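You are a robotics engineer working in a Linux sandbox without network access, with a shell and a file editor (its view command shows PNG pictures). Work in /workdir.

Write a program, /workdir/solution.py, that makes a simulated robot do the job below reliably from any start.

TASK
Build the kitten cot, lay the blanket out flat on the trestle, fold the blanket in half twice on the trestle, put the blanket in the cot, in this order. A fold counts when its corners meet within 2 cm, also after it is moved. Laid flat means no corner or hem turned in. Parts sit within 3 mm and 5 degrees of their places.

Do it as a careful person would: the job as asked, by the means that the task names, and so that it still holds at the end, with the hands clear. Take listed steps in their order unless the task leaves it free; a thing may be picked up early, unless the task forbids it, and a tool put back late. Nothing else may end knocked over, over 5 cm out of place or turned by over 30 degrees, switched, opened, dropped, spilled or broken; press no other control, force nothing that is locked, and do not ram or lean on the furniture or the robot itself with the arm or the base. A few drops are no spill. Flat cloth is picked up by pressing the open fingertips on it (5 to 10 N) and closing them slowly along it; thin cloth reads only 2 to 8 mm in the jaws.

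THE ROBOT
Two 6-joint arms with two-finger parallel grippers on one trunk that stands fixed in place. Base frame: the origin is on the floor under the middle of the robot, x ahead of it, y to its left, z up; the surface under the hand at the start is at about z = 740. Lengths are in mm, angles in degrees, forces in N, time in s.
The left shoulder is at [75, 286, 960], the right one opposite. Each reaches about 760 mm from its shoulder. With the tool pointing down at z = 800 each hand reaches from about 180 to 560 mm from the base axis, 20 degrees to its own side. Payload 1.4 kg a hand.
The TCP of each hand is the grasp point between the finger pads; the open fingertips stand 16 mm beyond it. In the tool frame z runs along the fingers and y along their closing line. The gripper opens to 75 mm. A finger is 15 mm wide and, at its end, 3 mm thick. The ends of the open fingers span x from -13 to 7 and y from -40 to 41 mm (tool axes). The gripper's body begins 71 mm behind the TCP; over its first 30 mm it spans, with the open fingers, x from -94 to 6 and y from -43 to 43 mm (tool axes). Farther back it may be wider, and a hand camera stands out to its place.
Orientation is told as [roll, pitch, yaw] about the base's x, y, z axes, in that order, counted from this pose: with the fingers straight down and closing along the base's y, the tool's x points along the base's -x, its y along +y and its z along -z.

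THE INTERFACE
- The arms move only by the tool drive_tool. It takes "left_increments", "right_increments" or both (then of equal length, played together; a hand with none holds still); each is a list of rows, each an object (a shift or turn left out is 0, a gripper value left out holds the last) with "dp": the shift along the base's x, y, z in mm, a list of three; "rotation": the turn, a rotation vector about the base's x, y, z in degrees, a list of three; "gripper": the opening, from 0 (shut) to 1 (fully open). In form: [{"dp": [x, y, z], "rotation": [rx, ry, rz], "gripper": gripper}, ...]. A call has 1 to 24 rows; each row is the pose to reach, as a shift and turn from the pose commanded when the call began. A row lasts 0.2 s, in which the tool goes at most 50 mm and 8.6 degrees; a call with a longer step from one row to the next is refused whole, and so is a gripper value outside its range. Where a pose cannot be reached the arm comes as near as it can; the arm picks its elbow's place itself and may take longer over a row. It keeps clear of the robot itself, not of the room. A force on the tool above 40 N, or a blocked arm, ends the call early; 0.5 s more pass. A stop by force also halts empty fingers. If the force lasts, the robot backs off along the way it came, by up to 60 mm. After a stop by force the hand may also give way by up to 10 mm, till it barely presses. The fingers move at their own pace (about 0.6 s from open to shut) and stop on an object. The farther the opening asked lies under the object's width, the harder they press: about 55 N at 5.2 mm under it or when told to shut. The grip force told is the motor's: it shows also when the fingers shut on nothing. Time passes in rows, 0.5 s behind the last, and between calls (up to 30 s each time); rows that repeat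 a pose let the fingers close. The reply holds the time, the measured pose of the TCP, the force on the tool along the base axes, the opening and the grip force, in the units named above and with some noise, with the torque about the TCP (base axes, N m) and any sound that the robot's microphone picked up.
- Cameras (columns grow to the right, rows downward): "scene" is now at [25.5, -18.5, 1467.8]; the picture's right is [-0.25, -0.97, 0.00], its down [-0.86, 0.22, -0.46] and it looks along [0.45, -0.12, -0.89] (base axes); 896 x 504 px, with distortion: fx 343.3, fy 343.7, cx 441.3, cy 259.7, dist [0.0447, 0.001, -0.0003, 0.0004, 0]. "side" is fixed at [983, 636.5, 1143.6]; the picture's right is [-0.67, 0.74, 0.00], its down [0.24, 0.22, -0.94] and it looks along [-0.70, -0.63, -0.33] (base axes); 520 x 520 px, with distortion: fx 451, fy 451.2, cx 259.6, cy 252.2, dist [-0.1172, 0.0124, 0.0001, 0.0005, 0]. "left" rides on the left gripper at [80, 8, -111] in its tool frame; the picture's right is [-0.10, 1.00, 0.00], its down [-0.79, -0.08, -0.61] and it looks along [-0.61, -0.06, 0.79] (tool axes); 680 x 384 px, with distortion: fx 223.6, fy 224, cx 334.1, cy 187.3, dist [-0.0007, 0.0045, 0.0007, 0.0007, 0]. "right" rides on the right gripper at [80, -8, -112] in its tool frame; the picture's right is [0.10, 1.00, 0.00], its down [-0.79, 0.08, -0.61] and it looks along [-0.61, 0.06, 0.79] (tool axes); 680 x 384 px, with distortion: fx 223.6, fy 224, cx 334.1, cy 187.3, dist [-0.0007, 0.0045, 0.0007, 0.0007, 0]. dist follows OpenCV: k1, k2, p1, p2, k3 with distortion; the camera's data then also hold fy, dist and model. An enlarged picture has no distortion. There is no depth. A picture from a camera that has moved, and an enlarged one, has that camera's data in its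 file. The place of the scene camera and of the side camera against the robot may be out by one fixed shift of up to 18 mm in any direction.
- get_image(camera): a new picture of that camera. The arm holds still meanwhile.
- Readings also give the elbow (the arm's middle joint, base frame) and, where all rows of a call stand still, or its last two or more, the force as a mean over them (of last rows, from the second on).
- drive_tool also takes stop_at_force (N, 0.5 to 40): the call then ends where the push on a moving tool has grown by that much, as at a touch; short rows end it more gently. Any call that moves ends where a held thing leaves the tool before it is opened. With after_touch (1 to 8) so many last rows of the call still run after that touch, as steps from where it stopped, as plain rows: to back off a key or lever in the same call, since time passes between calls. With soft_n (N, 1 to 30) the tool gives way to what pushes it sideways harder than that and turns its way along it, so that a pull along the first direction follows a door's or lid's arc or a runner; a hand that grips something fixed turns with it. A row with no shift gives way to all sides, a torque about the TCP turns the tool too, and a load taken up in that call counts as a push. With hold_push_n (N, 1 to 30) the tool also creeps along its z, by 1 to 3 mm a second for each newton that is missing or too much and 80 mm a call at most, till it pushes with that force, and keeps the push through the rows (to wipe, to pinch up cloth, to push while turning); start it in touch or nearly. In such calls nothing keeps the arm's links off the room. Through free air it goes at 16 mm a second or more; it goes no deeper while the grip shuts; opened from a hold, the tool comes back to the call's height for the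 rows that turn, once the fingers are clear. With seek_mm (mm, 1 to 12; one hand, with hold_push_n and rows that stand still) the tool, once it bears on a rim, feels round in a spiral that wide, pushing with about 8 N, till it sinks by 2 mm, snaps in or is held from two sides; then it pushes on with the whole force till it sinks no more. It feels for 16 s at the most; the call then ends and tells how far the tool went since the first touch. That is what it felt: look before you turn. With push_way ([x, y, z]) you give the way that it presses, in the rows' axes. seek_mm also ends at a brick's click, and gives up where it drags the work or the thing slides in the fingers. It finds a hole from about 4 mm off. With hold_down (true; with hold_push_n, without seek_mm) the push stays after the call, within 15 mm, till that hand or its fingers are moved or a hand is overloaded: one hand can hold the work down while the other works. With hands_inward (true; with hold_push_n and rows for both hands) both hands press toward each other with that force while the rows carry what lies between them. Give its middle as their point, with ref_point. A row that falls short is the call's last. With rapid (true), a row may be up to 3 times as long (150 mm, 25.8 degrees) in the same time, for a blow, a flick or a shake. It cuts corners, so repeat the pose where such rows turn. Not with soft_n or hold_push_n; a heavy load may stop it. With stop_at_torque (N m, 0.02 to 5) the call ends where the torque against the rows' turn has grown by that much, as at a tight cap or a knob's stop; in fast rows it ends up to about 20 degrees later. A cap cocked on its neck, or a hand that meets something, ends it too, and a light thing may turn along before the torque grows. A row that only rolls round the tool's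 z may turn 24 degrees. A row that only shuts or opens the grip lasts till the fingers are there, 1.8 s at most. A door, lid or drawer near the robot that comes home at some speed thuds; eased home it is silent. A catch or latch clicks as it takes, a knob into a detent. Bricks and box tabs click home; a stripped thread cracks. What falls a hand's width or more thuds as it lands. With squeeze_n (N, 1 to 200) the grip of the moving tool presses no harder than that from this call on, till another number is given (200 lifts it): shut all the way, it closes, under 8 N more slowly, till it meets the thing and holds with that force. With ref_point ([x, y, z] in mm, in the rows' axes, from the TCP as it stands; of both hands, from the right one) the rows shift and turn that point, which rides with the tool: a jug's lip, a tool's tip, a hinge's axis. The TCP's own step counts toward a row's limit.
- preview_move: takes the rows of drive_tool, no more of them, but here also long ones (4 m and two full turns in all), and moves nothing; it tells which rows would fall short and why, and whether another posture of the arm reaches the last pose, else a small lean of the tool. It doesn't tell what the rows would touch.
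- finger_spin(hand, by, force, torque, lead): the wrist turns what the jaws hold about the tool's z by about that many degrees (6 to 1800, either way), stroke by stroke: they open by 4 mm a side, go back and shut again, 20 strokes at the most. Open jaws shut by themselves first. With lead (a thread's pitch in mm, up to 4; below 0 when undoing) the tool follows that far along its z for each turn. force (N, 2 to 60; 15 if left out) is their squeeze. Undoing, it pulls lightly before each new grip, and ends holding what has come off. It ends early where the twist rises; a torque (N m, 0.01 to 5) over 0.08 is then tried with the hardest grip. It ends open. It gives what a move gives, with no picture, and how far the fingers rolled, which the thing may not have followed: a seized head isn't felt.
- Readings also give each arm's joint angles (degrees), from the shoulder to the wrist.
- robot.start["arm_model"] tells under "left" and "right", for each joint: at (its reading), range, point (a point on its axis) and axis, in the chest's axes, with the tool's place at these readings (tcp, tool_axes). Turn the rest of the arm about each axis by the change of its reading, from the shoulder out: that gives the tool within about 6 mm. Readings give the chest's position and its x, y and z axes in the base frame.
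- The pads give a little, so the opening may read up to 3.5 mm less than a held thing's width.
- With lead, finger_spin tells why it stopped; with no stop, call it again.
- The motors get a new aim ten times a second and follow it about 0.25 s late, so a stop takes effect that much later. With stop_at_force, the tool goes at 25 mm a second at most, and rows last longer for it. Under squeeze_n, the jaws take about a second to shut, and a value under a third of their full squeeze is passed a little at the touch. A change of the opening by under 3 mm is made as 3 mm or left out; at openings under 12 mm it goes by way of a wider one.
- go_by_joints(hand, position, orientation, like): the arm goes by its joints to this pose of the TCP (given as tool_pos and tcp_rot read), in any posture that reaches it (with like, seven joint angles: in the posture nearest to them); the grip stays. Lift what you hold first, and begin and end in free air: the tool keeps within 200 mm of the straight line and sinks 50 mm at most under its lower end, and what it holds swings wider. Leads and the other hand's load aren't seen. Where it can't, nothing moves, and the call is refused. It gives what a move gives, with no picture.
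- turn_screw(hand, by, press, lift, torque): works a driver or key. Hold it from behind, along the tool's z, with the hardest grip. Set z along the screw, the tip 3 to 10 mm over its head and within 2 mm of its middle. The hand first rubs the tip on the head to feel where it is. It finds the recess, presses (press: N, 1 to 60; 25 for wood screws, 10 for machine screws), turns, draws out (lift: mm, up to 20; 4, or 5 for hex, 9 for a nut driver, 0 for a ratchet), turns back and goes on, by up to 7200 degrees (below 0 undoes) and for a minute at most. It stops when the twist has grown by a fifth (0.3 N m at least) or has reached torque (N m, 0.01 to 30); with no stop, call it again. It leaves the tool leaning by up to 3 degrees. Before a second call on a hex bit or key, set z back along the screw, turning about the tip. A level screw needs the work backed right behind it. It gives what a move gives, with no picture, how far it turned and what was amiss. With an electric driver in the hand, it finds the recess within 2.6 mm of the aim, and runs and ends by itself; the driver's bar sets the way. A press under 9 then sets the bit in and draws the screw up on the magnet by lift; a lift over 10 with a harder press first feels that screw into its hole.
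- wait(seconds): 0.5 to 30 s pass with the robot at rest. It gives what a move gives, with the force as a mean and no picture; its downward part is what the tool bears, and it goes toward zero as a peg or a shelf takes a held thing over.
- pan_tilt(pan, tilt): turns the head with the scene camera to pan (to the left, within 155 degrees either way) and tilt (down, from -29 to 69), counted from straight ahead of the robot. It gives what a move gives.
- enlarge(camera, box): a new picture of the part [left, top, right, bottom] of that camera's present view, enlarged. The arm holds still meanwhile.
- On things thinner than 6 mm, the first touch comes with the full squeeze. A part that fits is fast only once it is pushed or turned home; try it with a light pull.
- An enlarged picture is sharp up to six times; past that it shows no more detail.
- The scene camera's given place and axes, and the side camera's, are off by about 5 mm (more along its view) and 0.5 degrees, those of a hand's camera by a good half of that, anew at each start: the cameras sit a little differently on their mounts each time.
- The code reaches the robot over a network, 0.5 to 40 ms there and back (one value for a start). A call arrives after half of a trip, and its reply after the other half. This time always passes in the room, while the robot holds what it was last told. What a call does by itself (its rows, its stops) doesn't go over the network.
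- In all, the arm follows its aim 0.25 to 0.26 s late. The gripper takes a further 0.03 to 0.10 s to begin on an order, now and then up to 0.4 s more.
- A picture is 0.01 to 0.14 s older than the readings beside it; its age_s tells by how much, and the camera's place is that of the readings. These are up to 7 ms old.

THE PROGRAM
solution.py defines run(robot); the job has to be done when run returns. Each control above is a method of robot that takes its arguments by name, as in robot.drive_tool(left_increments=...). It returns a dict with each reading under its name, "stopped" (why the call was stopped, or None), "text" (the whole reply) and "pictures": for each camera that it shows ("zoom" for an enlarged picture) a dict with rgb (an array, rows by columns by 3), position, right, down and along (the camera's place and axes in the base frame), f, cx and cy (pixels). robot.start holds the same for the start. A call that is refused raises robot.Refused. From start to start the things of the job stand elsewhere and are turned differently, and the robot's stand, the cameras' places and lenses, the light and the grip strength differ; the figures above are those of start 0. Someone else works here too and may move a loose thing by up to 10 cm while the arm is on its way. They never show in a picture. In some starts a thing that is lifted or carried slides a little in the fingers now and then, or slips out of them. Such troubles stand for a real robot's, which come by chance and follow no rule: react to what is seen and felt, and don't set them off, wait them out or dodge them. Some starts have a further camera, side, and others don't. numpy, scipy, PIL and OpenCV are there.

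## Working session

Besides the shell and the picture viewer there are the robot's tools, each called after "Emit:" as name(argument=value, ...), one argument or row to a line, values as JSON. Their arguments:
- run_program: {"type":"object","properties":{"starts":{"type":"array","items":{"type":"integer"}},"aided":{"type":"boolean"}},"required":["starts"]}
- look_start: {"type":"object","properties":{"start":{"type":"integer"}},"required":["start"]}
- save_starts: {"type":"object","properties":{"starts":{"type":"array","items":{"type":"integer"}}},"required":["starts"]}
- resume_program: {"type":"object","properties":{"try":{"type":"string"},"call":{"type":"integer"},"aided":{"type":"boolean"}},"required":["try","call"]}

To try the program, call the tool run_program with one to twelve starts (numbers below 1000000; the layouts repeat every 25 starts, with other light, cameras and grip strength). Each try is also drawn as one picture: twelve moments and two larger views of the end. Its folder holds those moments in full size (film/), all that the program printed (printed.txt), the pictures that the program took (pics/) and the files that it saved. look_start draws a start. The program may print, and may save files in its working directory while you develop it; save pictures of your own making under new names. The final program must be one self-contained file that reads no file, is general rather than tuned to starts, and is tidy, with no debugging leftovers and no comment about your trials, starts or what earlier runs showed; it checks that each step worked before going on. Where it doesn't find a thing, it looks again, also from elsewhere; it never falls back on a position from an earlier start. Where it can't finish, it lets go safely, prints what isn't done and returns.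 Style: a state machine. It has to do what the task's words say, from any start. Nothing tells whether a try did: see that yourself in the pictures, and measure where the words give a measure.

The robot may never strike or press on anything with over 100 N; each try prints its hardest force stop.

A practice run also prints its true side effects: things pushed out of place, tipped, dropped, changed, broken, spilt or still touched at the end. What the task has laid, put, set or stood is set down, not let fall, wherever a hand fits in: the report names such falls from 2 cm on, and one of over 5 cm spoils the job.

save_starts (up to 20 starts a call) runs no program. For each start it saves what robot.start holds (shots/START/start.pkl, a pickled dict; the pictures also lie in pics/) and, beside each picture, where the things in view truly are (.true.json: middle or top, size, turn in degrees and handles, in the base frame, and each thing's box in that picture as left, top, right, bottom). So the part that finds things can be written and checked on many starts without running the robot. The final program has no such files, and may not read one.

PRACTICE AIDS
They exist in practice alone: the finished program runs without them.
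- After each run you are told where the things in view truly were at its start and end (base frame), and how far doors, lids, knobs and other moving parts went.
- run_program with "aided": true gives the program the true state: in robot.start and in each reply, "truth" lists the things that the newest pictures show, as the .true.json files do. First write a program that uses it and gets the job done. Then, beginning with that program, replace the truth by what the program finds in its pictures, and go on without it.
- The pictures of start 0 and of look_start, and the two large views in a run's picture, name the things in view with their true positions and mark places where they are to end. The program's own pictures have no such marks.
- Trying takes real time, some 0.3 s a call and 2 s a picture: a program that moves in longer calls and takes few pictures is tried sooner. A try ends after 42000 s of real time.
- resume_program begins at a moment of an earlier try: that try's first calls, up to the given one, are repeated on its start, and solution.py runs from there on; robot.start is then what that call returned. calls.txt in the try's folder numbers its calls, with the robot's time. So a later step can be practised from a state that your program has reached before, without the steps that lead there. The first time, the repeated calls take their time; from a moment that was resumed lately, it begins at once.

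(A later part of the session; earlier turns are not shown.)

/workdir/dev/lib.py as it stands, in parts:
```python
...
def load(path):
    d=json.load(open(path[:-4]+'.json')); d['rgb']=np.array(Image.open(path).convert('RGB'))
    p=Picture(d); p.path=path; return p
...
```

```bash
cd /workdir && cat src/g_build.py
```

```text
# ---------------------------------------------------------------- building the cot

ENTRY = POST_TOP - COT_FLOOR
FEET = block((-138, 138), (-SLOT_Y, SLOT_Y), [0])
FOOT_ENDS = block((-BOARD_HALF, BOARD_HALF), [0], [0])
FOOT_MARKS = block((-134, -80, 80, 134), [0], (0, 40))
JAWS, STAND_OFF = 34.0, shift(-70 * EZ)


def plate_grasps(xs, zs, tilts):
    """Tool poses that close on the faces of an upright plate, in the plate's frame."""
    x, z, tilt, flip = np.array(list(itertools.product(xs, zs, tilts, (0, 180))), float).T
    return frame(about(1, np.radians(tilt)) @ DOWN @ about(2, np.radians(flip)), np.c_[x, 0 * x, z])


def on_board(name, points):
    flat = points.reshape(-1, 3)[:, ::2]
    hulls = [cv2.convexHull(part[:, ::2].astype(np.float32))[:, 0] for part in BOARDS[name]]
    return np.any([within(hull, flat) for hull in hulls], 0).reshape(points.shape[:-1])


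def board_points(name, step):
    points = block(np.linspace(-130, 130, round(260 / step) + 1), [0], np.arange(4, 150, step))
    return points[on_board(name, points)]


def board_grasps(name):
    """The grasps that have the pads on a board and keep its edge off the palm."""
    grasps = plate_grasps(range(-120, 121, 15), range(22, 135, 9), range(-96, 97, 12))
    pads = apply(grasps, [(6, 0, 17), (-6, 0, 17), (6, 0, -8), (-14, 0, -8)])
    grasps = grasps[(on_board(name, pads) & ((norm(pads - PAW) > 22) | (name != "headboard"))).all(1)]
    x, _, z = np.moveaxis((board_points(name, 7) - grasps[:, None, :3, 3]) @ grasps[:, :3, :3], -1, 0)
    return grasps[(z > np.where((x > -112) & (x < 22), -42, -85)).all(1)]


def strain(rig, hand, poses, boxes, opening=JAWS, margin=2.0):
    """How near tool poses are to the arm's limits and to obstacles; infinite where they can't be taken."""
    joints, slack = rig.solve(hand, poses)
    costs, fits = np.full(slack.shape, np.inf), slack > 3
    room = clearance(arm_balls(hand, joints[fits], opening), boxes) - margin
    costs[fits] = np.where(room > 0, (np.maximum(14 - slack[fits], 0) / 6) ** 2 + (np.maximum(10 - room, 0) / 8) ** 2, np.inf)
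    return costs


def insecurity(name, grasps, ups=EZ):
    """How far off centre grasps are, and how little a board may slide down in them."""
    above = apply(grasps, [6 * EZ]) + np.c_[[16, 24, 32, 40]] * np.reshape(ups, (-1, 1, 3))
    spare = on_board(name, above - 6 * EX) & on_board(name, above + 6 * EX)
    return (grasps[:, 0, 3] / 110) ** 2 + 0.3 * (~spare).sum(1) ** 2


def grasp_costs(rig, hand, name, place, grasps, lift, boxes):
    """The cost of taking a board from a place, or setting it down there, with each grasp."""
    poses = np.array([place @ grasps, shift(lift * EZ) @ place @ grasps, place @ grasps @ STAND_OFF])
    costs = np.full(len(grasps), np.inf)
    fits = (solve_arm(hand, poses)[1] > 3).all(0)
    costs[fits] = strain(rig, hand, poses[:, fits], boxes).max(0) + insecurity(name, grasps[fits])
    return costs


def drags(rng, count, longest):
    """Random pulls on the cot's rails: where each takes hold, and the cot's poses as it slides."""
    holds = np.c_[rng.choice([-141.5, 141.5], count), np.clip(rng.uniform(-200, 200, count), -130, 130), np.full(count, 50)]
    pulls = about(2, rng.uniform(0, 2 * np.pi, count))[..., 0] * longest / 4 * np.sqrt(rng.random((count, 1)))
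    angles = np.cross(holds, pulls)[:, 2] / 195 ** 2
    step = frame(about(2, angles / 2)) @ frame(about(2, angles / 2), pulls)
    return holds, np.stack([np.linalg.matrix_power(step, k) for k in range(5)], 1)


def tilted(end, push, low, high, sway=(0, 0)):
    """A board's pose from its seat: pushed toward one end; that end and the other so high over the posts and so far aside."""
    slopes = np.degrees(end * np.array([0, high - low, sway[0] - sway[1]]) / BOARD_HALF / 2)
    return frame(turn(slopes), (end * push, np.mean(sway), ENTRY + (low + high) / 2))


def crowding(first, second):
    """How much two hands on one board are in each other's way."""
    balls = hand_balls(JAWS)
    return (np.maximum(40 - between(*((apply(grips, balls[:, :3]), balls[:, 3]) for grips in (first, second))), 0) / 12) ** 2


def draw_lots(rng, costs, count):
    weights = np.exp(costs.min() - costs)
    return rng.choice(len(costs), count, p=weights / weights.sum())


class Builder:
    """Takes the boards from the rack, passes them from hand to hand and slides them into the cot's posts."""

    def __init__(self, rig, scene):
        self.rig, self.scene, self.rng = rig, scene, np.random.default_rng(0)
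        self.grasps = {name: board_grasps(name) for name in BOARDS}
        self.holder = self.grip = None

    def approach(self, hand, pose, boxes):
        self.rig.travel({hand: pose @ STAND_OFF}, boxes, {hand: JAWS})

    def take(self, hand, pose):
        """Moves the open fingers over a board or a rail and closes them; tells whether they hold it."""
        rig = self.rig
        rig.move({hand: pose @ STAND_OFF}, bias=rig.sag([hand]), rows=2, more=True)
        rig.move({hand: pose}, pace=0.5)
        rig.settle([hand], 2.5, 2)
        rig.stay([hand], {hand: 0})
        trace("took", hand, rig.gap(hand), (inverse(pose) @ rig.pose(hand))[:3, 3])
        if 4 < rig.gap(hand) < 15:
            return True
        self.release(hand)
        return False

    def release(self, hand):
        rig = self.rig
        rig.move({hand: rig.pose(hand)}, bias=unbiased([hand]), more=True)
        rig.stay([hand], {hand: JAWS}, more=True)
        rig.load[hand] = ()
        rig.move({hand: rig.goal[hand] @ STAND_OFF})

    def drag_cot(self, cost_of, count):
        """Slides the cot by a rail to the pose of least cost that one pull can bring it to."""
        rig, scene = self.rig, self.scene
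        holds, slides = drags(self.rng, count, 100)
        ends, around = scene.cot @ slides[:, -1], scene.boxes("cot", "table", *scene.seated)
        fits = scene.on_table(apply(ends, FEET), 12).all(1) & (around.distance(apply(ends, COT_RIM)).min(1) > 8)
        holds, slides, options = holds[fits], slides[fits], []
        costs = np.array([cost_of(end) for end in ends[fits]])
        for i, hand in itertools.product(np.argsort(costs)[:25], set(HANDS) - {self.holder}):
            grasps = frame(turn(EZ, 90), holds[i]) @ plate_grasps([0], [0], range(-60, 61, 10))
            poses = scene.cot @ slides[i][:, None] @ grasps
            digging = poses[0, :, :3, 2] @ unit(poses[-1, 0, :3, 3] - poses[0, 0, :3, 3])
            strains = (strain(rig, hand, poses[0], scene.boxes("blanket"), margin=0)
                       + strain(rig, hand, np.r_[poses, poses @ STAND_OFF], scene.boxes("cot", "blanket", *scene.seated)).max(0)
                       + (1 + grasps[:, 2, 2]) + 20 * np.maximum(digging, 0) ** 2)
            options.append((costs[i] + 0.3 * strains.min(), hand, poses[:, np.argmin(strains)]))
        cost, hand, poses = min(options, key=lambda option: option[0], default=(np.inf, None, None))
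        if not np.isfinite(cost):
            raise Trouble("the cot can't be brought within reach")
        goal = poses[-1] @ inverse(poses[0]) @ scene.cot
        trace("drag", hand, cost, poses[0, :3, 3], poses[0, :3, 2], "to", goal[:3, 3], heading(goal[:3, 0]))
        scene.make_way(hand, poses)
        self.approach(hand, poses[0], scene.boxes())
        before = scene.cot
        scene.find_cot()
        if apart(before, scene.cot)[0] < 5 and self.take(hand, poses[0]):
            rig.move({hand: poses[1:]}, pace=0.25)
            rig.settle([hand], 4, 3)
            self.release(hand)
        scene.find_cot()

    def seat_costs(self, name, hand, cot, grasps):
        boxes = self.scene.boxes("cot", name, *self.scene.seated) + Boxes((cot, part) for part in COT_BOXES)
        return grasp_costs(self.rig, hand, name, cot @ SEATS[name], grasps, ENTRY + 14, boxes)

    def bring_within_reach(self, name):
        def reach(cot):
            cramped = max(62 - BODY.distance(apply(cot @ SEATS[name], FOOT_MARKS + 90 * EZ)).min(), 0) / 8
            return cramped + min(np.sort(self.seat_costs(name, hand, cot, self.grasps[name]))[3] for hand in HANDS)

        scene = self.scene
        for allowed in (1.8, 2.6, 3.0, 3.5, 4.5):
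            trace("reach", reach(scene.cot))
            if reach(scene.cot) < allowed:
                return
            self.drag_cot(lambda cot: reach(cot) + norm(apply(cot, FEET) - apply(scene.cot, FEET)).max() / 200,
                          300 if np.isfinite(reach(scene.cot)) else 1500)
        raise Trouble("the posts stay out of reach")

    def meeting_costs(self, name, places, grips):
        """How awkward it is for both hands to hold a board in each of these poses."""
        scene, eye = self.scene, self.rig.view.eye
        solved = {hand: self.rig.solve(hand, places @ [grip, grip @ STAND_OFF]) for hand, grip in grips.items()}
        slack = np.min([slack for _, slack in solved.values()], (0, 1))
        fits = np.flatnonzero(slack > 6)[:1500]
        costs, places = np.full(len(places), np.inf), places[fits]
        balls = [arm_balls(hand, solved[hand][0][0, fits], JAWS) for hand in HANDS]
        points, boxes = apply(places, board_points(name, 45)), scene.boxes()
        backed = [arm_balls(hand, solved[hand][0][1, fits], JAWS) for hand in reversed(HANDS)]
        room = np.min([between(*balls), *map(between, balls, backed), boxes.distance(points).min(1)]
                      + [clearance(b, boxes) for b in balls + backed], 0)
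        behind = eye + (points - eye) * (eye[2] - TABLE_Z) / (eye[2] - points[..., 2:])
        seen = ((np.minimum(*(sight(eye, behind, b) for b in balls)) > 5) & (behind[..., 0] > 220)
                & scene.on_table(behind) & (scene.boxes("table", "cot", "blanket").distance(behind) > 20))
        facing = np.abs((places[:, :3, 1] * unit(places[:, :3, 3] - eye)).sum(1))
        costs[fits] = ((np.maximum(40 - room, 0) / 12) ** 2 + (np.maximum(22 - slack[fits], 0) / 8) ** 2
                       + 3 * (1 - seen.mean(1)) + 4 * np.maximum(0.45 - facing, 0) + 1 - places[:, 2, 2]
                       + 0.5 * (1 - places[:, :3, 0] @ scene.cot[:3, 0])
                       + 0.5 * sum(insecurity(name, grip[fits], places[:, 2, :3]) for grip in grips.values()))
        return costs

    def meeting(self, name, hand, grips, costs):
        """The best way to pass a board on: its cost, the giver's grip, the board's pose and the taker's grip."""
        cot, rng, count, grasps = self.scene.cot, self.rng, 40000, self.grasps[name]
        ends = self.seat_costs(name, OTHER[hand], cot, grasps)
        if ends.min() > max(4.5, self.seat_costs(name, hand, cot, grasps).min()):
            wanted = self.meeting(name, OTHER[hand], grasps, 3 * insecurity(name, grasps))[1]
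            ends = 8 + (norm(apply(grasps, HAND_MARKS) - apply(wanted, HAND_MARKS)).max(1) / 30) ** 2
        i, j = np.unique([draw_lots(rng, costs / 5, 20000), draw_lots(rng, ends / 5, 20000)], axis=1)
        costs = costs[i] + ends[j]
        pairs = draw_lots(rng, costs + crowding(grips[i], grasps[j]), count)
        draws = rng.uniform((240, -250, 860, -35, -35, -180), (460, 250, 1020, 35, 35, 180), (count, 6))
        for spread in (1.0, 0.6, 0.3, 0.0):
            places = frame(Rotation.from_euler("xyz", draws[:, 3:], True).as_matrix(), draws[:, :3])
            totals = costs[pairs] + self.meeting_costs(name, places, {hand: grips[i[pairs]], OTHER[hand]: grasps[j[pairs]]})
            best = np.repeat(np.argsort(totals)[:40], 25)
            pairs, draws = pairs[best], draws[best] + spread * rng.normal(0, (30, 30, 20, 8, 8, 10), (len(best), 6))
        return totals[best[0]], grips[i[pairs[0]]], places[best[0]], grasps[j[pairs[0]]]

    def hold(self, name, hand, grip):
        self.holder, self.grip = hand, grip
        points = apply(inverse(grip), board_points(name, 28))
        self.rig.load[hand] = np.c_[points, np.full(len(points), 8)]

    def watch(self, name, lookout=None):
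        """Measures how the board sits in the hand."""
        rig, hand = self.rig, self.holder
        if rig.gap(hand) < 4:
            raise Trouble("the %s slipped out" % name)
        guess = rig.pose(hand) @ inverse(self.grip)
        pose = self.scene.see_board(name, guess, ((0.5, 6, 0.5), (10, 1.5, 10)), lookout)
        if pose is not None:
            grip = inverse(pose) @ rig.pose(hand)
            if ((pose - guess) @ self.grip)[2, 3] < 10 and abs(grip[1, 3]) < 11:
                self.hold(name, hand, grip)

    def fetch(self, name):
        rig, scene, grasps, options = self.rig, self.scene, self.grasps[name], []
        place = scene.boards[name]
        lift = 50 if place[2, 3] < TABLE_Z + 18 else TABLE_Z + POST_TOP + 20 - place[2, 3]
        for hand in HANDS:
            costs = grasp_costs(rig, hand, name, place, grasps, lift, scene.boxes(name))
            if np.isfinite(costs).any():
                direct = costs + self.seat_costs(name, hand, scene.cot, grasps)
                cost, grip, _, _ = self.meeting(name, hand, grasps, costs)
                options += [(direct.min(), hand, grasps[np.argmin(direct)]), (cost + 1, hand, grip)]
        cost, hand, grip = min(options, key=lambda option: option[0], default=(np.inf, None, None))
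        if not np.isfinite(cost):
            raise Trouble("the %s is out of reach" % name)
        trace("fetch", name, hand, cost, grip[:3, 3], grip[:3, 2])
        scene.make_way(hand, [place @ grip])
        self.approach(hand, place @ grip, scene.boxes())
        seen = scene.see_board(name, place, ((1, 0.3, 3), (10, 10, 1)))
        if (seen is not None and apart(seen, place)[0] > 12) or not self.take(hand, place @ grip):
            raise Trouble("the %s is not where it was" % name)
        del scene.boards[name]
        self.hold(name, hand, inverse(place) @ rig.pose(hand))
        rig.move({hand: shift(lift * EZ) @ rig.goal[hand]}, pace=0.25, bias={hand: rig.lean(hand, 2 * EZ)})
        self.watch(name)

    def can_insert(self, name):
        return self.seat_costs(name, self.holder, self.scene.cot, self.grip[None])[0] < 7

    def pass_on(self, name):
        rig, scene, giver, taker = self.rig, self.scene, self.holder, OTHER[self.holder]
        cost, _, place, grip = self.meeting(name, giver, self.grip[None], np.zeros(1))
        if cost > 25:
            raise Trouble("the hands can't meet")
        trace("meeting", cost, place[:3, 3], place[:3, 0], place[:3, 2], grip[:3, 3], grip[:3, 2])
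        scene.make_way(giver, [place @ self.grip])
        rig.travel({giver: place @ self.grip}, scene.boxes())
        self.watch(name)
        rig.move({giver: place @ self.grip}, bias=rig.sag([giver]))
        self.approach(taker, place @ grip, scene.boxes())
        self.watch(name)
        place = rig.pose(giver) @ inverse(self.grip)
        if not self.take(taker, place @ grip):
            raise Trouble("the other hand missed the %s" % name)
        self.hold(name, taker, self.grip @ inverse(rig.pose(giver)) @ rig.pose(taker))
        self.release(giver)
        scene.rest([giver], 2)

    def feet(self, name):
        """How far the two ends of the held board's foot are from their places, in the cot's axes."""
        pose = inverse(self.scene.cot @ SEATS[name]) @ self.rig.pose(self.holder) @ inverse(self.grip)
        return apply(pose, FOOT_ENDS) - FOOT_ENDS

    def post_lookout(self, name):
        """Puts the free hand where its camera sees the foot of the held board and both posts."""
        rig, scene, hand = self.rig, self.scene, OTHER[self.holder]
        seat, view = scene.cot @ SEATS[name], rig.hand_views[hand]
        marks = apply(seat, FOOT_MARKS * (1, 1, 2) + ENTRY * EZ)
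        fingers = hand_balls(75.0)[len(HAND_BALLS):]
        open_view = (~shade(view, (fingers[:, :3], fingers[:, 3]), 4)).view(np.uint8)
        joints = self.rng.uniform((-45, -10, 25, -70, -70, -100), (45, 85, 140, 75, 70, 100), (60000, 6))
        joints[:, 0] += heading(seat[:3, 3] - ARM_BASE[hand])
        tools = tool_pose(hand, joints)
        eyes = apply(tools, [view.eye])
        ways = unit(apply(inverse(seat), eyes[:, 0]) - ENTRY * EZ)
        pixels = view.pixels((marks - tools[:, None, :3, 3]) @ tools[:, :3, :3])
        costs = (norm(eyes[:, 0] - seat[:3, 3]) / 250 + 12 * np.maximum(0.65 - np.abs(ways[:, 1]), 0) ** 2
                 + 10 * (ways[:, 2] - 0.38) ** 2 + 20 * (tools[:, 2, 3] < TABLE_Z + 90)
                 + 20 * ~view.shows(pixels, 60).all(1) + 12 * (1 - sample(open_view, pixels).mean(1))
                 + 2 * (norm(eyes[:, 0] - apply(rig.goal[hand], view.eye)) < 70))
        fits = np.argsort(costs)[:800]
        joints, eyes, costs = joints[fits], eyes[fits], costs[fits]
        own = arm_balls(hand, joints)
        room, seen = clearance(own, scene.boxes()), sight(eyes, marks, own)
        for height in (0, ENTRY + 25):
            posture = solve_arm(self.holder, seat @ shift(height * EZ) @ self.grip)[0]
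            room = np.minimum(room, between(own, arm_balls(self.holder, posture, JAWS, rig.load[self.holder])) - 25)
            seen = np.minimum(seen, sight(eyes, marks, arm_balls(self.holder, posture, 9)))
        costs += (np.maximum(50 - room, 0) / 12) ** 2 + 6 * (seen < 6).mean(1)
        trace("lookout", costs.min(), apply(inverse(seat), eyes[np.argmin(costs), 0]), room[np.argmin(costs)], seen[np.argmin(costs)].min())
        rig.travel({hand: tool_pose(hand, joints[np.argmin(costs)])}, scene.boxes(), {hand: 75})

    def bring(self, name, poses, **options):
        """Moves the held board through poses that are given from its seat."""
        self.rig.move({self.holder: self.scene.cot @ SEATS[name] @ poses @ self.grip}, **options)

    def line_up(self, name, end, push, low, high):
        """Brings the board to a pose over the slots as exactly as the soft joints allow."""
        rig, hand, pose = self.rig, self.holder, tilted(end, push, low, high)
        self.bring(name, pose, pace=0.3)
        self.watch(name, OTHER[hand])
        for _ in range(4):
            self.bring(name, pose, bias=rig.sag([hand], 0.7))
            trace("feet", self.feet(name).ravel())
            if (np.abs(self.feet(name) + FOOT_ENDS - apply(pose, FOOT_ENDS)) < (2.5, 1.7, 4)).all():
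                break

    def slide_in(self, name):
        """Sets first one end of the board into its slot, then the other, and lowers it; tells whether it is down."""
        rig, hand, aim = self.rig, self.holder, 0.0
        wiggle = np.c_[np.linspace(0, 1, 12), 4.5 * np.sin(np.arange(1, 13) * np.pi / 2)]
        for attempt in range(8):
            if attempt > 1:
                self.scene.find_cot()
            back, aside = self.rng.uniform((3, -3), (9, 3)) if attempt > 2 else (4.5, 0)
            self.watch(name, OTHER[hand])
            feet = self.feet(name)
            inside = feet[:, 2] < ENTRY - 10
            trace("state", feet.ravel(), board=name)
            if (np.abs(feet[inside, :2]) > (11, 6)).any():
                self.bring(name, tilted(1, 0, 20, 20), pace=0.3)
            elif feet[:, 2].max() < 8:
                return True
            elif inside.all():
                for height in (feet[:, 2].min() - 12, 4, -2, -4):
                    if self.feet(name)[:, 2].max() > 4:
                        self.bring(name, shift(max(height, -4) * EZ), pace=0.15, bias=rig.sag([hand], 0.5))
            elif inside.any():
                end = 1 if inside[1] else -1
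                self.line_up(name, end, 1, -24, 8)
                self.bring(name, [tilted(end, 4, -26, 4 - 32 * share, (0, aside + sway)) for share, sway in wiggle], rows=14)
            else:
                end = 1 if self.grip[0, 3] > 20 else -1
                aim = np.clip(aim - 0.7 * feet[(end + 1) // 2, 1] + aside, -4, 4) * (attempt > 0)
                self.line_up(name, end, -back, 8, 40)
                self.bring(name, [tilted(end, back * (share - 1), 4 - 28 * share, 36 - 26 * share, (aim + sway, aim + sway))
                                  for share, sway in wiggle], rows=14)
        return False

    def insert(self, name):
        rig, scene, hand = self.rig, self.scene, self.holder
        scene.make_way(hand, [scene.cot @ SEATS[name] @ self.grip])
        rig.travel({hand: scene.cot @ SEATS[name] @ tilted(1, 0, 40, 40) @ self.grip}, scene.boxes())
        scene.find_cot()
        rig.stay([hand], bias=rig.sag([hand]), more=True)
        self.post_lookout(name)
        if not self.slide_in(name):
            raise Trouble("the %s does not go into the posts" % name)
        scene.rest([OTHER[hand]], 2)
        self.release(hand)
        self.holder, scene.boards[name] = None, scene.cot @ SEATS[name]

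    def check_seat(self, name):
        scene = self.scene
        scene.step_aside(HANDS, apply(scene.boards[name], board_points(name, 45)))
        scene.find_cot()
        seat = scene.cot @ SEATS[name]
        pose = scene.see_board(name, seat, ((0.5, 5, 0.3), (2, 0.7, 10)))
        if pose is None:
            raise Trouble("the %s is not in its posts" % name)
        scene.boards[name] = pose
        trace("seat", *apart(pose, seat), board=name)
        if np.less(apart(pose, seat), (6, 1.8)).all():
            scene.seated.append(name)
        return name in scene.seated

    def build(self, name):
        self.bring_within_reach(name)
        self.fetch(name)
        for _ in range(3):
            if self.can_insert(name):
                break
            self.pass_on(name)
        self.insert(name)
        self.check_seat(name)
```

```bash
cd /workdir && sed -n 1,75p src/b_shapes.py; cat dev/cl.sh dev/l1.sh dev/pics.py dev/off_cloth.py; python3 -c "
import json
for o in json.load(open('shots/0/pics/000_scene.true.json'))['things']: print(o)
" 2>/dev/null || ls shots/0/pics
```

```text
# ---------------------------------------------------------------- rigid shapes and their outlines

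def block(xs, ys, zs):
    return np.array(list(itertools.product(xs, ys, zs)), float)


def plate(outline, thickness=9.0):
    return np.array([(x, y, z) for x, z in outline for y in (-thickness / 2, thickness / 2)], float)


def mirrored(outline):
    return list(outline) + [(-x, z) for x, z in outline]


COT_FLOOR, POST_TOP, SLOT_Y, BOARD_HALF = 28.0, 85.0, 172.0, 134.0
COT = [block((-136, 136), (-188, 188), (20, COT_FLOOR))] + [
    part * (sx, sy, 1) for sx in (-1, 1) for sy in (-1, 1) for part in (
        block((136, 147), (0, 157), (12, 59)), block((135.5, 149), (156.5, 188), (0, POST_TOP)),
        block((125.5, 136), (156.5, 166), (COT_FLOOR, POST_TOP)),
        block((125.5, 136), (178, 188), (COT_FLOOR, POST_TOP)))]
COT_BOXES = [block((-136, 136), (-188, 188), (0, COT_FLOOR))] + [
    part * (sx, 1, 1) for sx in (-1, 1) for part in (
        block((136, 147), (-157, 157), (0, 59)), block((125.5, 149), (156.5, 188), (0, POST_TOP)),
        block((125.5, 149), (-188, -156.5), (0, POST_TOP)))]
COT_RIM = np.r_[block((-149, 149), np.linspace(-188, 188, 9), [20]), block(np.linspace(-149, 149, 7), (-188, 188), [20])]
BOARDS = {
    "headboard": [plate(mirrored([(133, 0), (134, 5), (134, 61), (84.5, 111), (41, 114), (0, 115.5)]))]
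    + [plate([(84.5 * s, 111), (75 * s, 149), (41 * s, 114), (60 * s, 100)]) for s in (-1, 1)],
    "footboard": [plate(mirrored([(133, 0), (134, 5), (134, 61), (67, 67.5), (0, 70)]))],
}
PAW = np.array([0.0, 0.0, 72.0])
SEATS = {"headboard": shift(0, SLOT_Y, COT_FLOOR), "footboard": shift(0, -SLOT_Y, COT_FLOOR)}
RACK = block((-80, 80), (-47, 47), (0, 26))
RACK_SLOT = {"headboard": shift(0, 25, 6), "footboard": shift(0, -25, 6)}
LEAFLET = [np.array([(x, y, z) for x in (-210, 210) for y, z in ((0, 0), (3, 0), (133, 265), (136, 265))], float)]


def gripper_shape(hand, gap):
    """The finger ends and the hand camera, and the parts of the hand that may hide them."""
    inner, side = gap / 2 + 0.3, SIDE[hand]
    levels = ((15.4, -5.6, 2.1), (-12.6, -29.4, 7.5), (-28.6, -43.1, 14.5))
    parts = [np.array([(x, s * y, z) for z, back, thickness in pair for x in (back, 5.9)
                       for y in (inner, inner + thickness)])
             for s in (-1, 1) for pair in zip(levels, levels[1:])]
    along, right = unit([-0.61, -0.061 * side, 0.79]), unit([-0.1 * side, 0.995, 0])
    parts.append(block(*[(-10.1, 10.1)] * 3) @ [right, np.cross(along, right), along] + (86.5, 8.2 * side, -121.6))
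    rest = [block((-96, 6), (s * inner, s * (inner + 18)), (-55, -27)) for s in (-1, 1)]
    rest += [block((-98, 8), (-inner - 24, inner + 24), (-78, -50)), block((-92, -10), (-33, 33), (-230, -70)),
             block((-20, 72), (5 * side - 7, 5 * side + 7), (-128, -112))]
    return parts, rest


def tints(rgb, blur=0.8):
    """Log ratios of red and of blue to green, which shade hardly changes."""
    logs = np.log(cv2.GaussianBlur(rgb.astype(np.float32), (0, 0), blur) + 6.0)
    return logs[..., 0] - logs[..., 1], logs[..., 2] - logs[..., 1]


def wooden(picture):
    red, blue = tints(picture.rgb)
    return np.clip(np.minimum(red, -0.1 - blue + np.maximum(0.3 - red, 0)) / 0.5, -0.5, 0.5)


def colourless(picture):
    red, blue = tints(picture.rgb)
    return -np.clip(np.hypot(red - 0.01, 0.5 * (blue + 0.05)) / 0.24, 0.0, 1.0)


def dark_grey(picture):
    plain, light = colourless(picture), cv2.GaussianBlur(picture.rgb[..., 1], (0, 0), 0.8)
    level = np.percentile(light[plain >= np.percentile(plain, 85)], 50)
    return np.minimum(plain, -np.clip((light / level - 1.4) / 0.8, 0.0, 1.0))

#!/bin/sh
# summary per start
for d in /workdir/runs/$1_*; do echo -n "${d##*start}: "; awk '/\] drag/{printf "D "} /\] fetch/{printf "| F%s ", substr($6,1,1)} /\] meeting/{printf "M "} /\] state/{printf "s"} /\] seat/{printf " seat %.1f/%.1f ", $5,$6} /\] blanket/{printf "b%d ", $5*100} /\] pinched/{printf "P "} /\] taut/{printf "T%d ", $6} /\] laid/{printf "LAY "} /^FLAT|^STATE|^FOLD/{printf "%s ", $0} /EXC|TROUBLE/{gsub(/the commanded pose is now the measured one|a move was stopped: |\(the readings.*stop\)|\x27/,""); gsub(/, /,","); printf "<%s> ", substr($0,1,170)} END{print ""}' $d/log.txt; done
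#!/bin/sh
# usage: l1.sh run start [width]
grep -v "] hand \|calibration \|postures\|] cot \[\|] leaflet \[\|] rack \[" /workdir/runs/$1_start$2/log.txt | sed 's/np.float64//g; s/array//g; s/ d0*\([0-9]*\)_[a-z_0-9]*.jpg/ d\1/; s/, /,/g; s/  */ /g; s/\[ /[/g; s/ \]/]/g; s/^\[\([0-9]*\) t=\([0-9]*\)[0-9.]* r=[0-9]*\]/\1 \2s/' | cut -c1-${3:-200}
# usage: pics.py run starts kinds cols width [first last]
import sys; sys.path.insert(0,'/workdir/dev')
from lib import *
run,starts,kinds,cols,w=sys.argv[1:6]; fs=[]
for s in starts.split(','):
    f=sorted(x for k in kinds.split(',') for x in glob.glob(f'/workdir/runs/{run}_start{s}/d*_{k}.jpg'))
    fs+=f[slice(*[int(x) if x!='-' else None for x in sys.argv[6:8]])] if len(sys.argv)>6 else f
w=int(w); ims=[]
for f in fs:
    i=np.array(Image.open(f)); k=min(w/i.shape[1],w*.5625/i.shape[0]); ims.append(label(cv2.resize(i,None,fx=k,fy=k,interpolation=cv2.INTER_AREA),f.split('start')[1][:-4]))
mosaic(ims,int(cols))
import sys; sys.path.insert(0,'/workdir/dev')
import lib
from lib import *
out=[]
lib.trace=lambda *a,**k: out.append(' '.join(map(fmt,a))) if a[0] in('gave','spot') else None
def ready(s):
    g,sc=offline(s); c=Cloth(g,sc); sc.seated=list(BOARDS); home=sc.cot
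    c.choose_spot(shift(-100*sc.table[:3,1])@home)
    d=Boxes([(c.spot,np.r_[HEM-500*EZ,HEM+500*EZ])]).distance(apply(home,COT_RIM)).min()
    sc.cot=shift(-np.clip(45-d,0,100)*sc.table[:3,1])@home; sc.boards={n:sc.cot@SEATS[n] for n in BOARDS}; sc.expect_blanket(apply(c.spot,HEM))
    return g,sc,c
if __name__=='__main__':
  for s in map(int,sys.argv[1:]):
    out.clear(); g,sc,c=ready(s); t=time.time()
    c.span=lambda: min(490,Cloth.span(c))
    for what in ('trail','near','far'):
        out.append(what.upper())
        try:
            if what=='trail':
                c.pinch({'right':(np.array(truth(s)['blanket']['own_corners'][3],float),c.way(30))}); c.trail('right'); c.pinch({'left':(c.at(-50,120),c.way(-90))}); c.carry(c.line([(100,600,400),(-100,540,150)])); c.let_go(HANDS)
            else:
                k=1 if what=='far' else -1
                c.pinch({h:(c.at(k*190,SIDE[h]*260),c.way(-SIDE[h]*(90+45*k))) for h in HANDS},c.line([(100,LONG,400)])); c.lay_out()
        except Trouble as e: out.append('TROUBLE %s %s'%(e,[(t.name,t.lineno) for t in traceback.extract_tb(e.__traceback__)[1:3]])); c.flips={}
    print(s,round(g.robot.t),round(time.time()-t,1),' | '.join(re.sub(r'\s+',' ',o) for o in dict.fromkeys(out))[:420],flush=True)
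{'name': 'headboard', 'centre': [354.0, 291.0, 820.0], 'size': [268.0, 9.0, 149.0], 'yaw': 15.0, 'tilt': 0, 'foot_top_z': [746.0, 895.0], 'box': [210, 247, 285, 367]}
{'name': 'footboard', 'centre': [367.0, 243.0, 781.0], 'size': [268.0, 9.0, 70.0], 'yaw': 15.0, 'tilt': 0, 'foot_top_z': [746.0, 816.0], 'box': [253, 238, 309, 354]}
{'name': 'blanket', 'centre': [349.0, -56.0, 763.0], 'corners': [[295.0, -177.0, 763.0], [473.0, 3.0, 785.0], [357.0, 62.0, 752.0], [186.0, -128.0, 744.0]], 'top_z': 807.0, 'own_corners': [[323.0, 18.0, 747.0], [434.0, 46.0, 752.0], [327.0, -59.0, 794.0], [191.0, -143.0, 743.0]], 'lies_open': 0.22, 'box': [368, 223, 483, 335]}
{'name': 'trestle', 'top': [530.0, 0.0, 740.0], 'size': [1380.0, 740.0], 'yaw': -90.0}
{'name': 'cot', 'top': [385.0, -420.0, 768.0], 'size': [266.0, 328.0], 'yaw': -90.0}
{'name': 'board rack', 'centre': [361.0, 267.0, 753.0], 'size': [160.0, 94.0, 26.0], 'yaw': 15.0, 'tilt': 0, 'foot_top_z': [740.0, 766.0], 'box': [251, 265, 309, 342]}
{'name': 'kitten cot', 'centre': [385.0, -420.0, 782.0], 'size': [298.0, 376.0, 85.0], 'yaw': -90.0, 'tilt': 0, 'foot_top_z': [740.0, 825.0], 'box': [496, 146, 662, 315]}
```

View /workdir/start0/pics/000_scene.png

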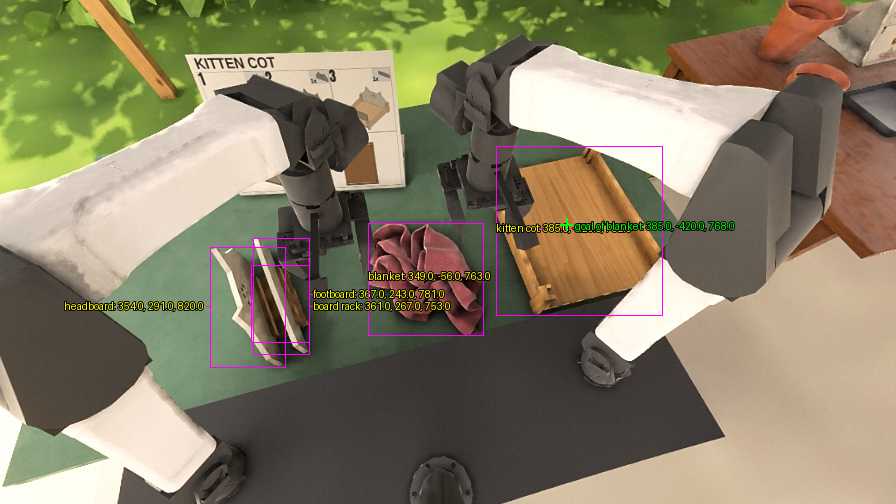

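```bash
cd /workdir && sh dev/cl.sh 017 | cut -c1-520; grep -H checkpoint runs/017_*/log.txt | tr '\n' ' ' | sed 's/runs.017_start//g; s/.log.txt:checkpoint//g'; python3 dev/pics.py 017 4,10,19 blanket 6 320
```

```text
0: D | Fl M sssss seat 0.7/0.3 D | Fl M ssss seat 3.8/1.0 D b24 P b41 P b41 P b41 <TROUBLE stopped in row 10 (left hand): the held thing left the tool;  [(spread,214),(open_out,168),(grab,132),(pinch,81),(move,141),(play,111),(_send,137)]> b19 <TROUBLE it fell short [(spread,214),(open_out,166),(grab,132),(pinch,73),(move,141),(play,111),(_send,137)]> b19 <TROUBLE it fell short [(spread,214),(open_out,166),(grab,132),(pinch,73),(move,141),(play,111),(_send,137)]> b19 FLAT False 
1: D | Fl M ssss seat 0.5/0.3 D | Fl M sssss seat 5.9/0.6 D b26 P b35 <TROUBLE stopped in row 10 (left hand): the held thing left the tool;  [(spread,214),(open_out,168),(grab,132),(pinch,81),(move,141),(play,111),(_send,137)]> b21 P b21 P b21 P <TROUBLE the fingers got no hold of the blanket [(spread,214),(open_out,166),(grab,135)]> b21 <TROUBLE stopped in row 10 (left hand): the held thing left the tool;  [(spread,214),(open_out,166),(grab,132),(pinch,81),(move,141),(play,111),(_send,137)]> b21 FLAT False 
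10: D | Fl M sssss seat 0.9/0.3 D | Fl M ssss seat 3.7/0.5 D b25 P b50 P T461 b25 P T497 LAY b68 P b57 P T633 b38 P T470 LAY b40 P b38 P T626 b40 P T437 LAY b87 FLAT False 
13: D | Fl M ssss seat 0.7/0.3 | Fl M ssss seat 7.8/1.6 D b26 P b46 P T517 b36 P T477 LAY b68 P T463 LAY b88 P b98 P T501 LAY b86 FLAT False 
15: D | Fl M <EXC Trouble(it fell short) [(run,6),(build,386),(pass_on,263),(approach,98),(travel,205),(play,111),(_send,137)]> 
16: D | Fl M ssss seat 0.9/0.3 | Fl M sss<EXC Trouble(stopped in row 3 (right hand): the force on the tool passed its limit at 42 N ; ) [(run,6),(build,387),(insert,360),(slide_in,340),(bring,308),(move,141),(pla> 
19: D | Fl M sssss seat 0.2/0.3 | Fl M sssss seat 4.1/0.6 b24 P b55 P T513 b48 P T509 LAY b64 P b43 P T635 b31 P T458 LAY b79 P b49 P T625 b41 P T640 LAY b52 FLAT False 
2: D | Fl M ssss seat 0.7/0.4 | Fr sssss seat 7.3/0.6 D D b24 P b62 P T595 b33 P T470 LAY b85 P T475 LAY <TROUBLE it fell short [(spread,215),(lay_out,187),(let_go,118),(move,141),(play,111),(_send,137)]> b73 <TROUBLE stopped in row 2 (right hand): the force on the tool passed its limit at 75 N ; the commande [(spread,212),(grab,132),(pinch,81),(move,141),(play,111),(_send,137)> b71 FLAT False 
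21: D | Fr sssss seat 0.8/0.2 | Fr ssss seat 3.2/0.6 D b25 P b56 P T625 b33 P T468 LAY b90 P T465 LAY b78 P b33 P T516 b36 P T399 LAY b38 FLAT False 
4: D | Fl M ssss seat 0.6/0.3 D | Fl M ssss seat 5.1/0.6 D b31 P b50 P T632 b40 P T625 LAY b57 P b50 P T597 b38 P T414 LAY b87 P b44 P T625 b34 P T477 LAY b45 FLAT False 
5: D | Fr ssss seat 1.2/0.2 | Fl M ssss seat 4.9/2.4 D b27 P b45 P T592 b33 <TROUBLE stopped in row 10 (right hand): the held thing left the tool;  [(spread,214),(open_out,173),(grab,132),(pinch,81),(move,141),(play,111),(_send,137)]> b28 P b37 P T475 b46 P b47 P b48 P <TROUBLE the fingers got no hold of the blanket [(spread,214),(open_out,173),(grab,135)]> b49 P b28 P T586 b46 P T412 LAY b94 FLAT False 
7: D | Fl M ssss seat 0.8/0.2 | Fl M sssss seat 3.2/0.1 D b27 P b65 P T589 b35 P T457 LAY b86 P T466 LAY b79 <TROUBLE stopped in row 9 (right hand): the held thing left the tool;  [(spread,212),(grab,132),(pinch,81),(move,141),(play,111),(_send,137)]> b85 FLAT False 
0 149 0 190 1 159 1 201 10 161 10 283 13 137 13 215 19 144 19 273 2 150 2 221 21 127 21 223 4 152 4 280 5 131 5 246 7 150 7 217 
```

View /tmp/m.png

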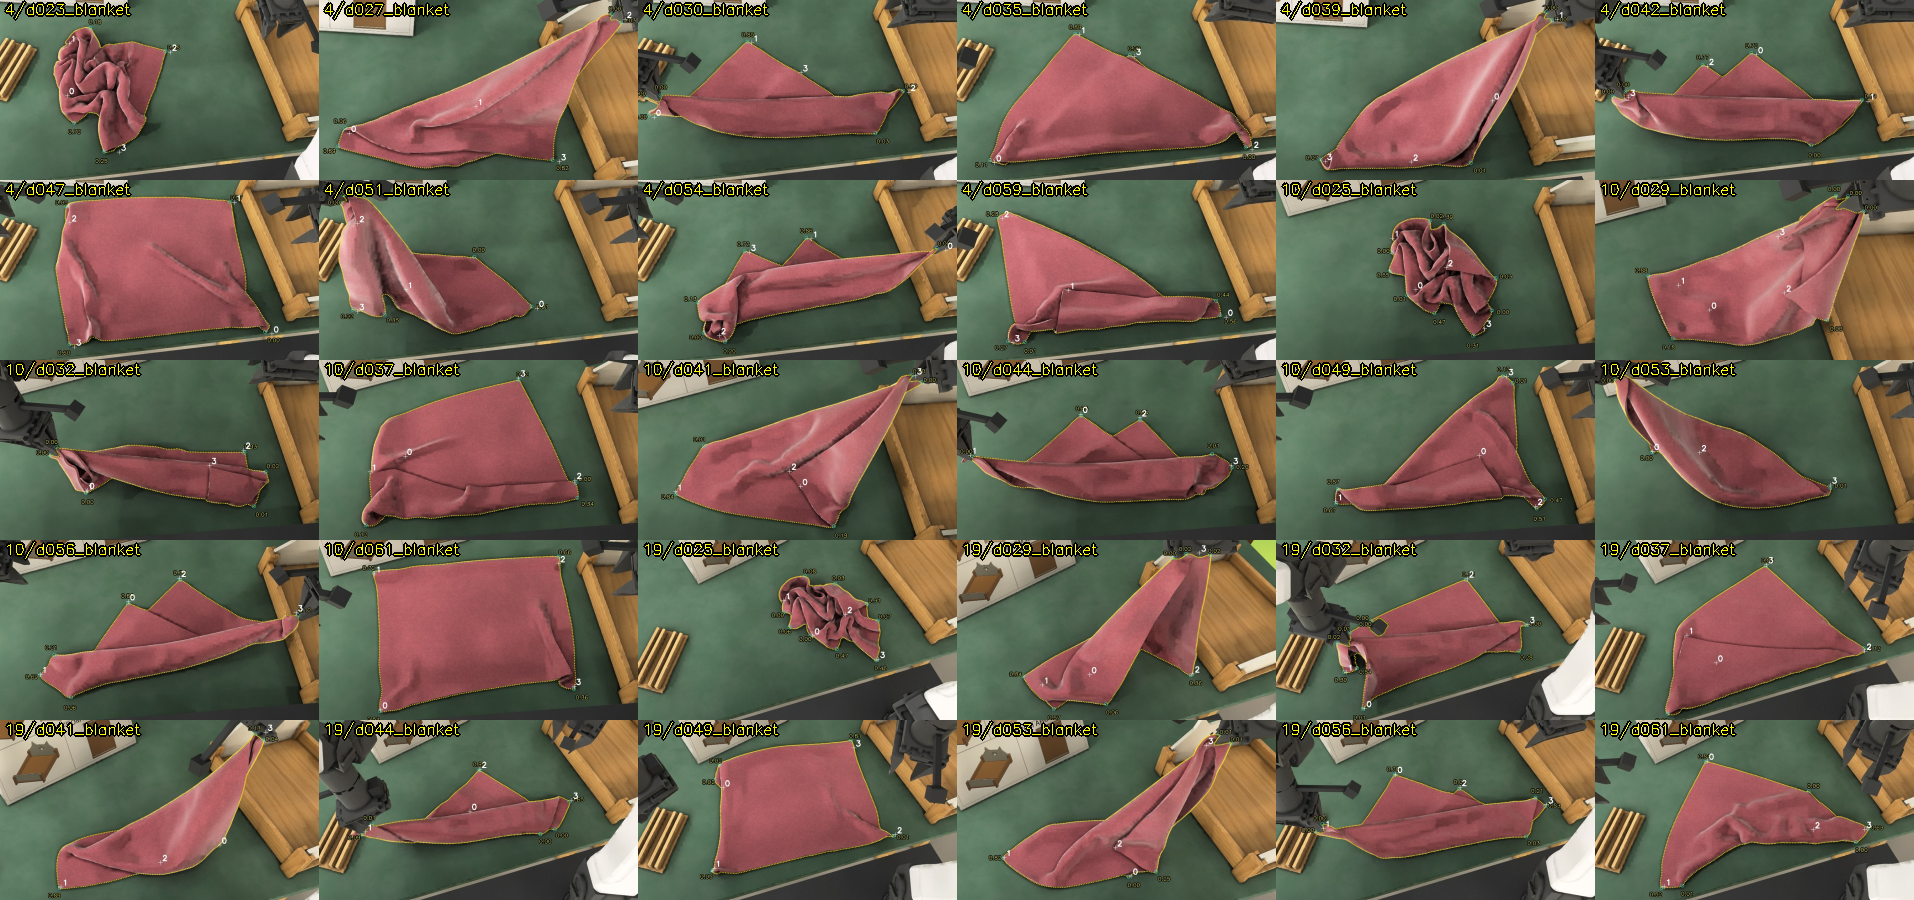

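```bash
cd /workdir && sh dev/l1.sh 017 13 230 | awk '/checkpoint/{f=1} f' ; python3 dev/pics.py 017 13 pinched,laid,hanging 3 620 3 -
```

```text
checkpoint 137
138 186s blanket 0.26 TRUE [[366,67,743],[500,126,754],[414,-8,799],[269,-83,743]] 0.23 d23
138 186s flat [302.3 51.1 218. 186.8] 77.27 [0. 0.3 0.3 0.] 
140 194s pressed [(([-0.8, 1.2, 0.2]),([0., 0.,-1.]))] 
142 202s pinched [(7.8,([279,-67,831]))] TRUE [[366,67,743],[500,126,754],[400,-30,799],[282,-82,831]] 0.25 d24
144 206s trail [371.7 135.2 1402.9] TRUE [[305,90,969],[456,148,823],[335,187,1091],[373,134,1396]] 0.11 d25
146 210s trail [383.2 -226.7 1069.3] TRUE [[274,-75,743],[459,31,743],[249,-254,780],[378,-236,1068]] 0.25 d26
147 210s blanket 0.46 TRUE [[274,-75,743],[459,31,743],[251,-264,780],[378,-236,1068]] 0.25 d27
150 218s pressed [(([0.3,-1.5, 5.5]),([0.1,-0.1,-1.]))] 
152 226s pinched [(4.3,([462, 70,829]))] TRUE [[280,-44,743],[488,58,747],[297,-303,771],[377,-237,1067]] 0.26 d28
155 230s taut 540.00 517.74 TRUE [[513,151,909],[527,283,1034],[503,-147,845],[520,-269,1129]] 0.14 d29
159 245s blanket 0.36 TRUE [[394,180,746],[262,191,817],[484,-151,743],[271,-228,753]] 0.34 d30
161 249s pressed [(([1.4, 2.3,-3.8]),([-0. ,-0.1,-1.]))] 
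163 262s pinched [(3.1,([466,-129, 827]))] TRUE [[406,173,743],[278,219,809],[466,-141,830],[311,-224,752]] 0.36 d31
166 267s taut 500.00 477.90 TRUE [[527,215,939],[509,201,1066],[542,-244,1163],[540,-160,802]] 0.13 d32
169 268s hanging TRUE [[590,224,900],[590,198,1025],[623,-241,1122],[619,-166,754]] 0.13 d33
172 273s laid [([264,230,756]),([262,-234, 751])] TRUE [[426,272,745],[312,218,746],[267,-240,756],[600,-161,743]] 0.62 d34
175 278s blanket 0.68 TRUE [[424,274,745],[321,215,749],[288,-252,756],[600,-161,743]] 0.66 d35
175 278s flat [348.6 467.1 185.4 487.7] 47.73 [0.4 0.6 0.9 0.] 
177 286s pressed [(([1.7,-0.5,-0.2]),([-0.1, 0. ,-1.])),(([-0.4,-0.1,-2.5]),([0.2, 0.2,-0.9]))] 
180 298s pinched [(2.5,([416,266,827])),(5.0,([578,-136, 828]))] TRUE [[425,254,843],[341,226,777],[316,-259,756],[584,-144,833]] 0.64 d36
183 302s taut 500.00 463.82 TRUE [[529,216,1173],[596,233,799],[498,-262,799],[538,-242,1173]] 0.07 d37
186 304s hanging TRUE [[612,206,1128],[625,238,750],[599,-262,756],[623,-237,1126]] 0.08 d38
189 309s laid [([261,220,755]),([258,-221, 749])] TRUE [[267,214,774],[544,231,743],[597,-276,743],[264,-232,755]] 0.78 d39
192 314s blanket 0.88 TRUE [[222,206,752],[544,230,743],[599,-276,743],[258,-256,760]] 0.84 d40
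192 314s flat [335.4 513.9 352.6 471.2] 33.30 [0. 0.7 0.9 0.2] 
194 321s pressed [(([0.4,0.4,2.4]),([0.2,-0.1,-1.])),(([-1.2, 0.9,-3.]),([0.2, 0.1,-1.]))] 
197 329s pinched [(2.8,([557,236,826])),(0.0,([585,-251, 828]))] TRUE [[240,236,745],[579,241,803],[621,-253,743],[240,-260,752]] 0.89 d41
198 329s blanket 0.98 TRUE [[240,236,745],[579,241,803],[621,-253,743],[240,-260,752]] 0.89 d42
200 333s pressed [(([-1.3, 0. ,-3.7]),([0.3, 0.2,-0.9]))] 
202 337s pinched [(2.5,([602,-224, 824]))] TRUE [[241,236,745],[579,239,802],[605,-232,826],[251,-268,753]] 0.90 d43
206 342s taut 540.00 501.46 TRUE [[482,254,830],[566,229,1139],[543,-260,1172],[518,-251,806]] 0.14 d44
209 343s hanging TRUE [[537,251,792],[651,232,1096],[628,-254,1125],[596,-246,759]] 0.18 d45
212 349s laid [([260,239,755]),([264,-239, 749])] TRUE [[545,273,743],[274,232,743],[272,-253,751],[599,-241,743]] 0.83 d46
215 354s blanket 0.86 TRUE [[543,272,743],[285,228,748],[287,-261,755],[599,-241,743]] 0.84 d47
215 354s flat [346.5 514.4 307.2 501.2] 14.90 [0.7 0.7 0.8 0.5] 
FLAT False
checkpoint 215
```

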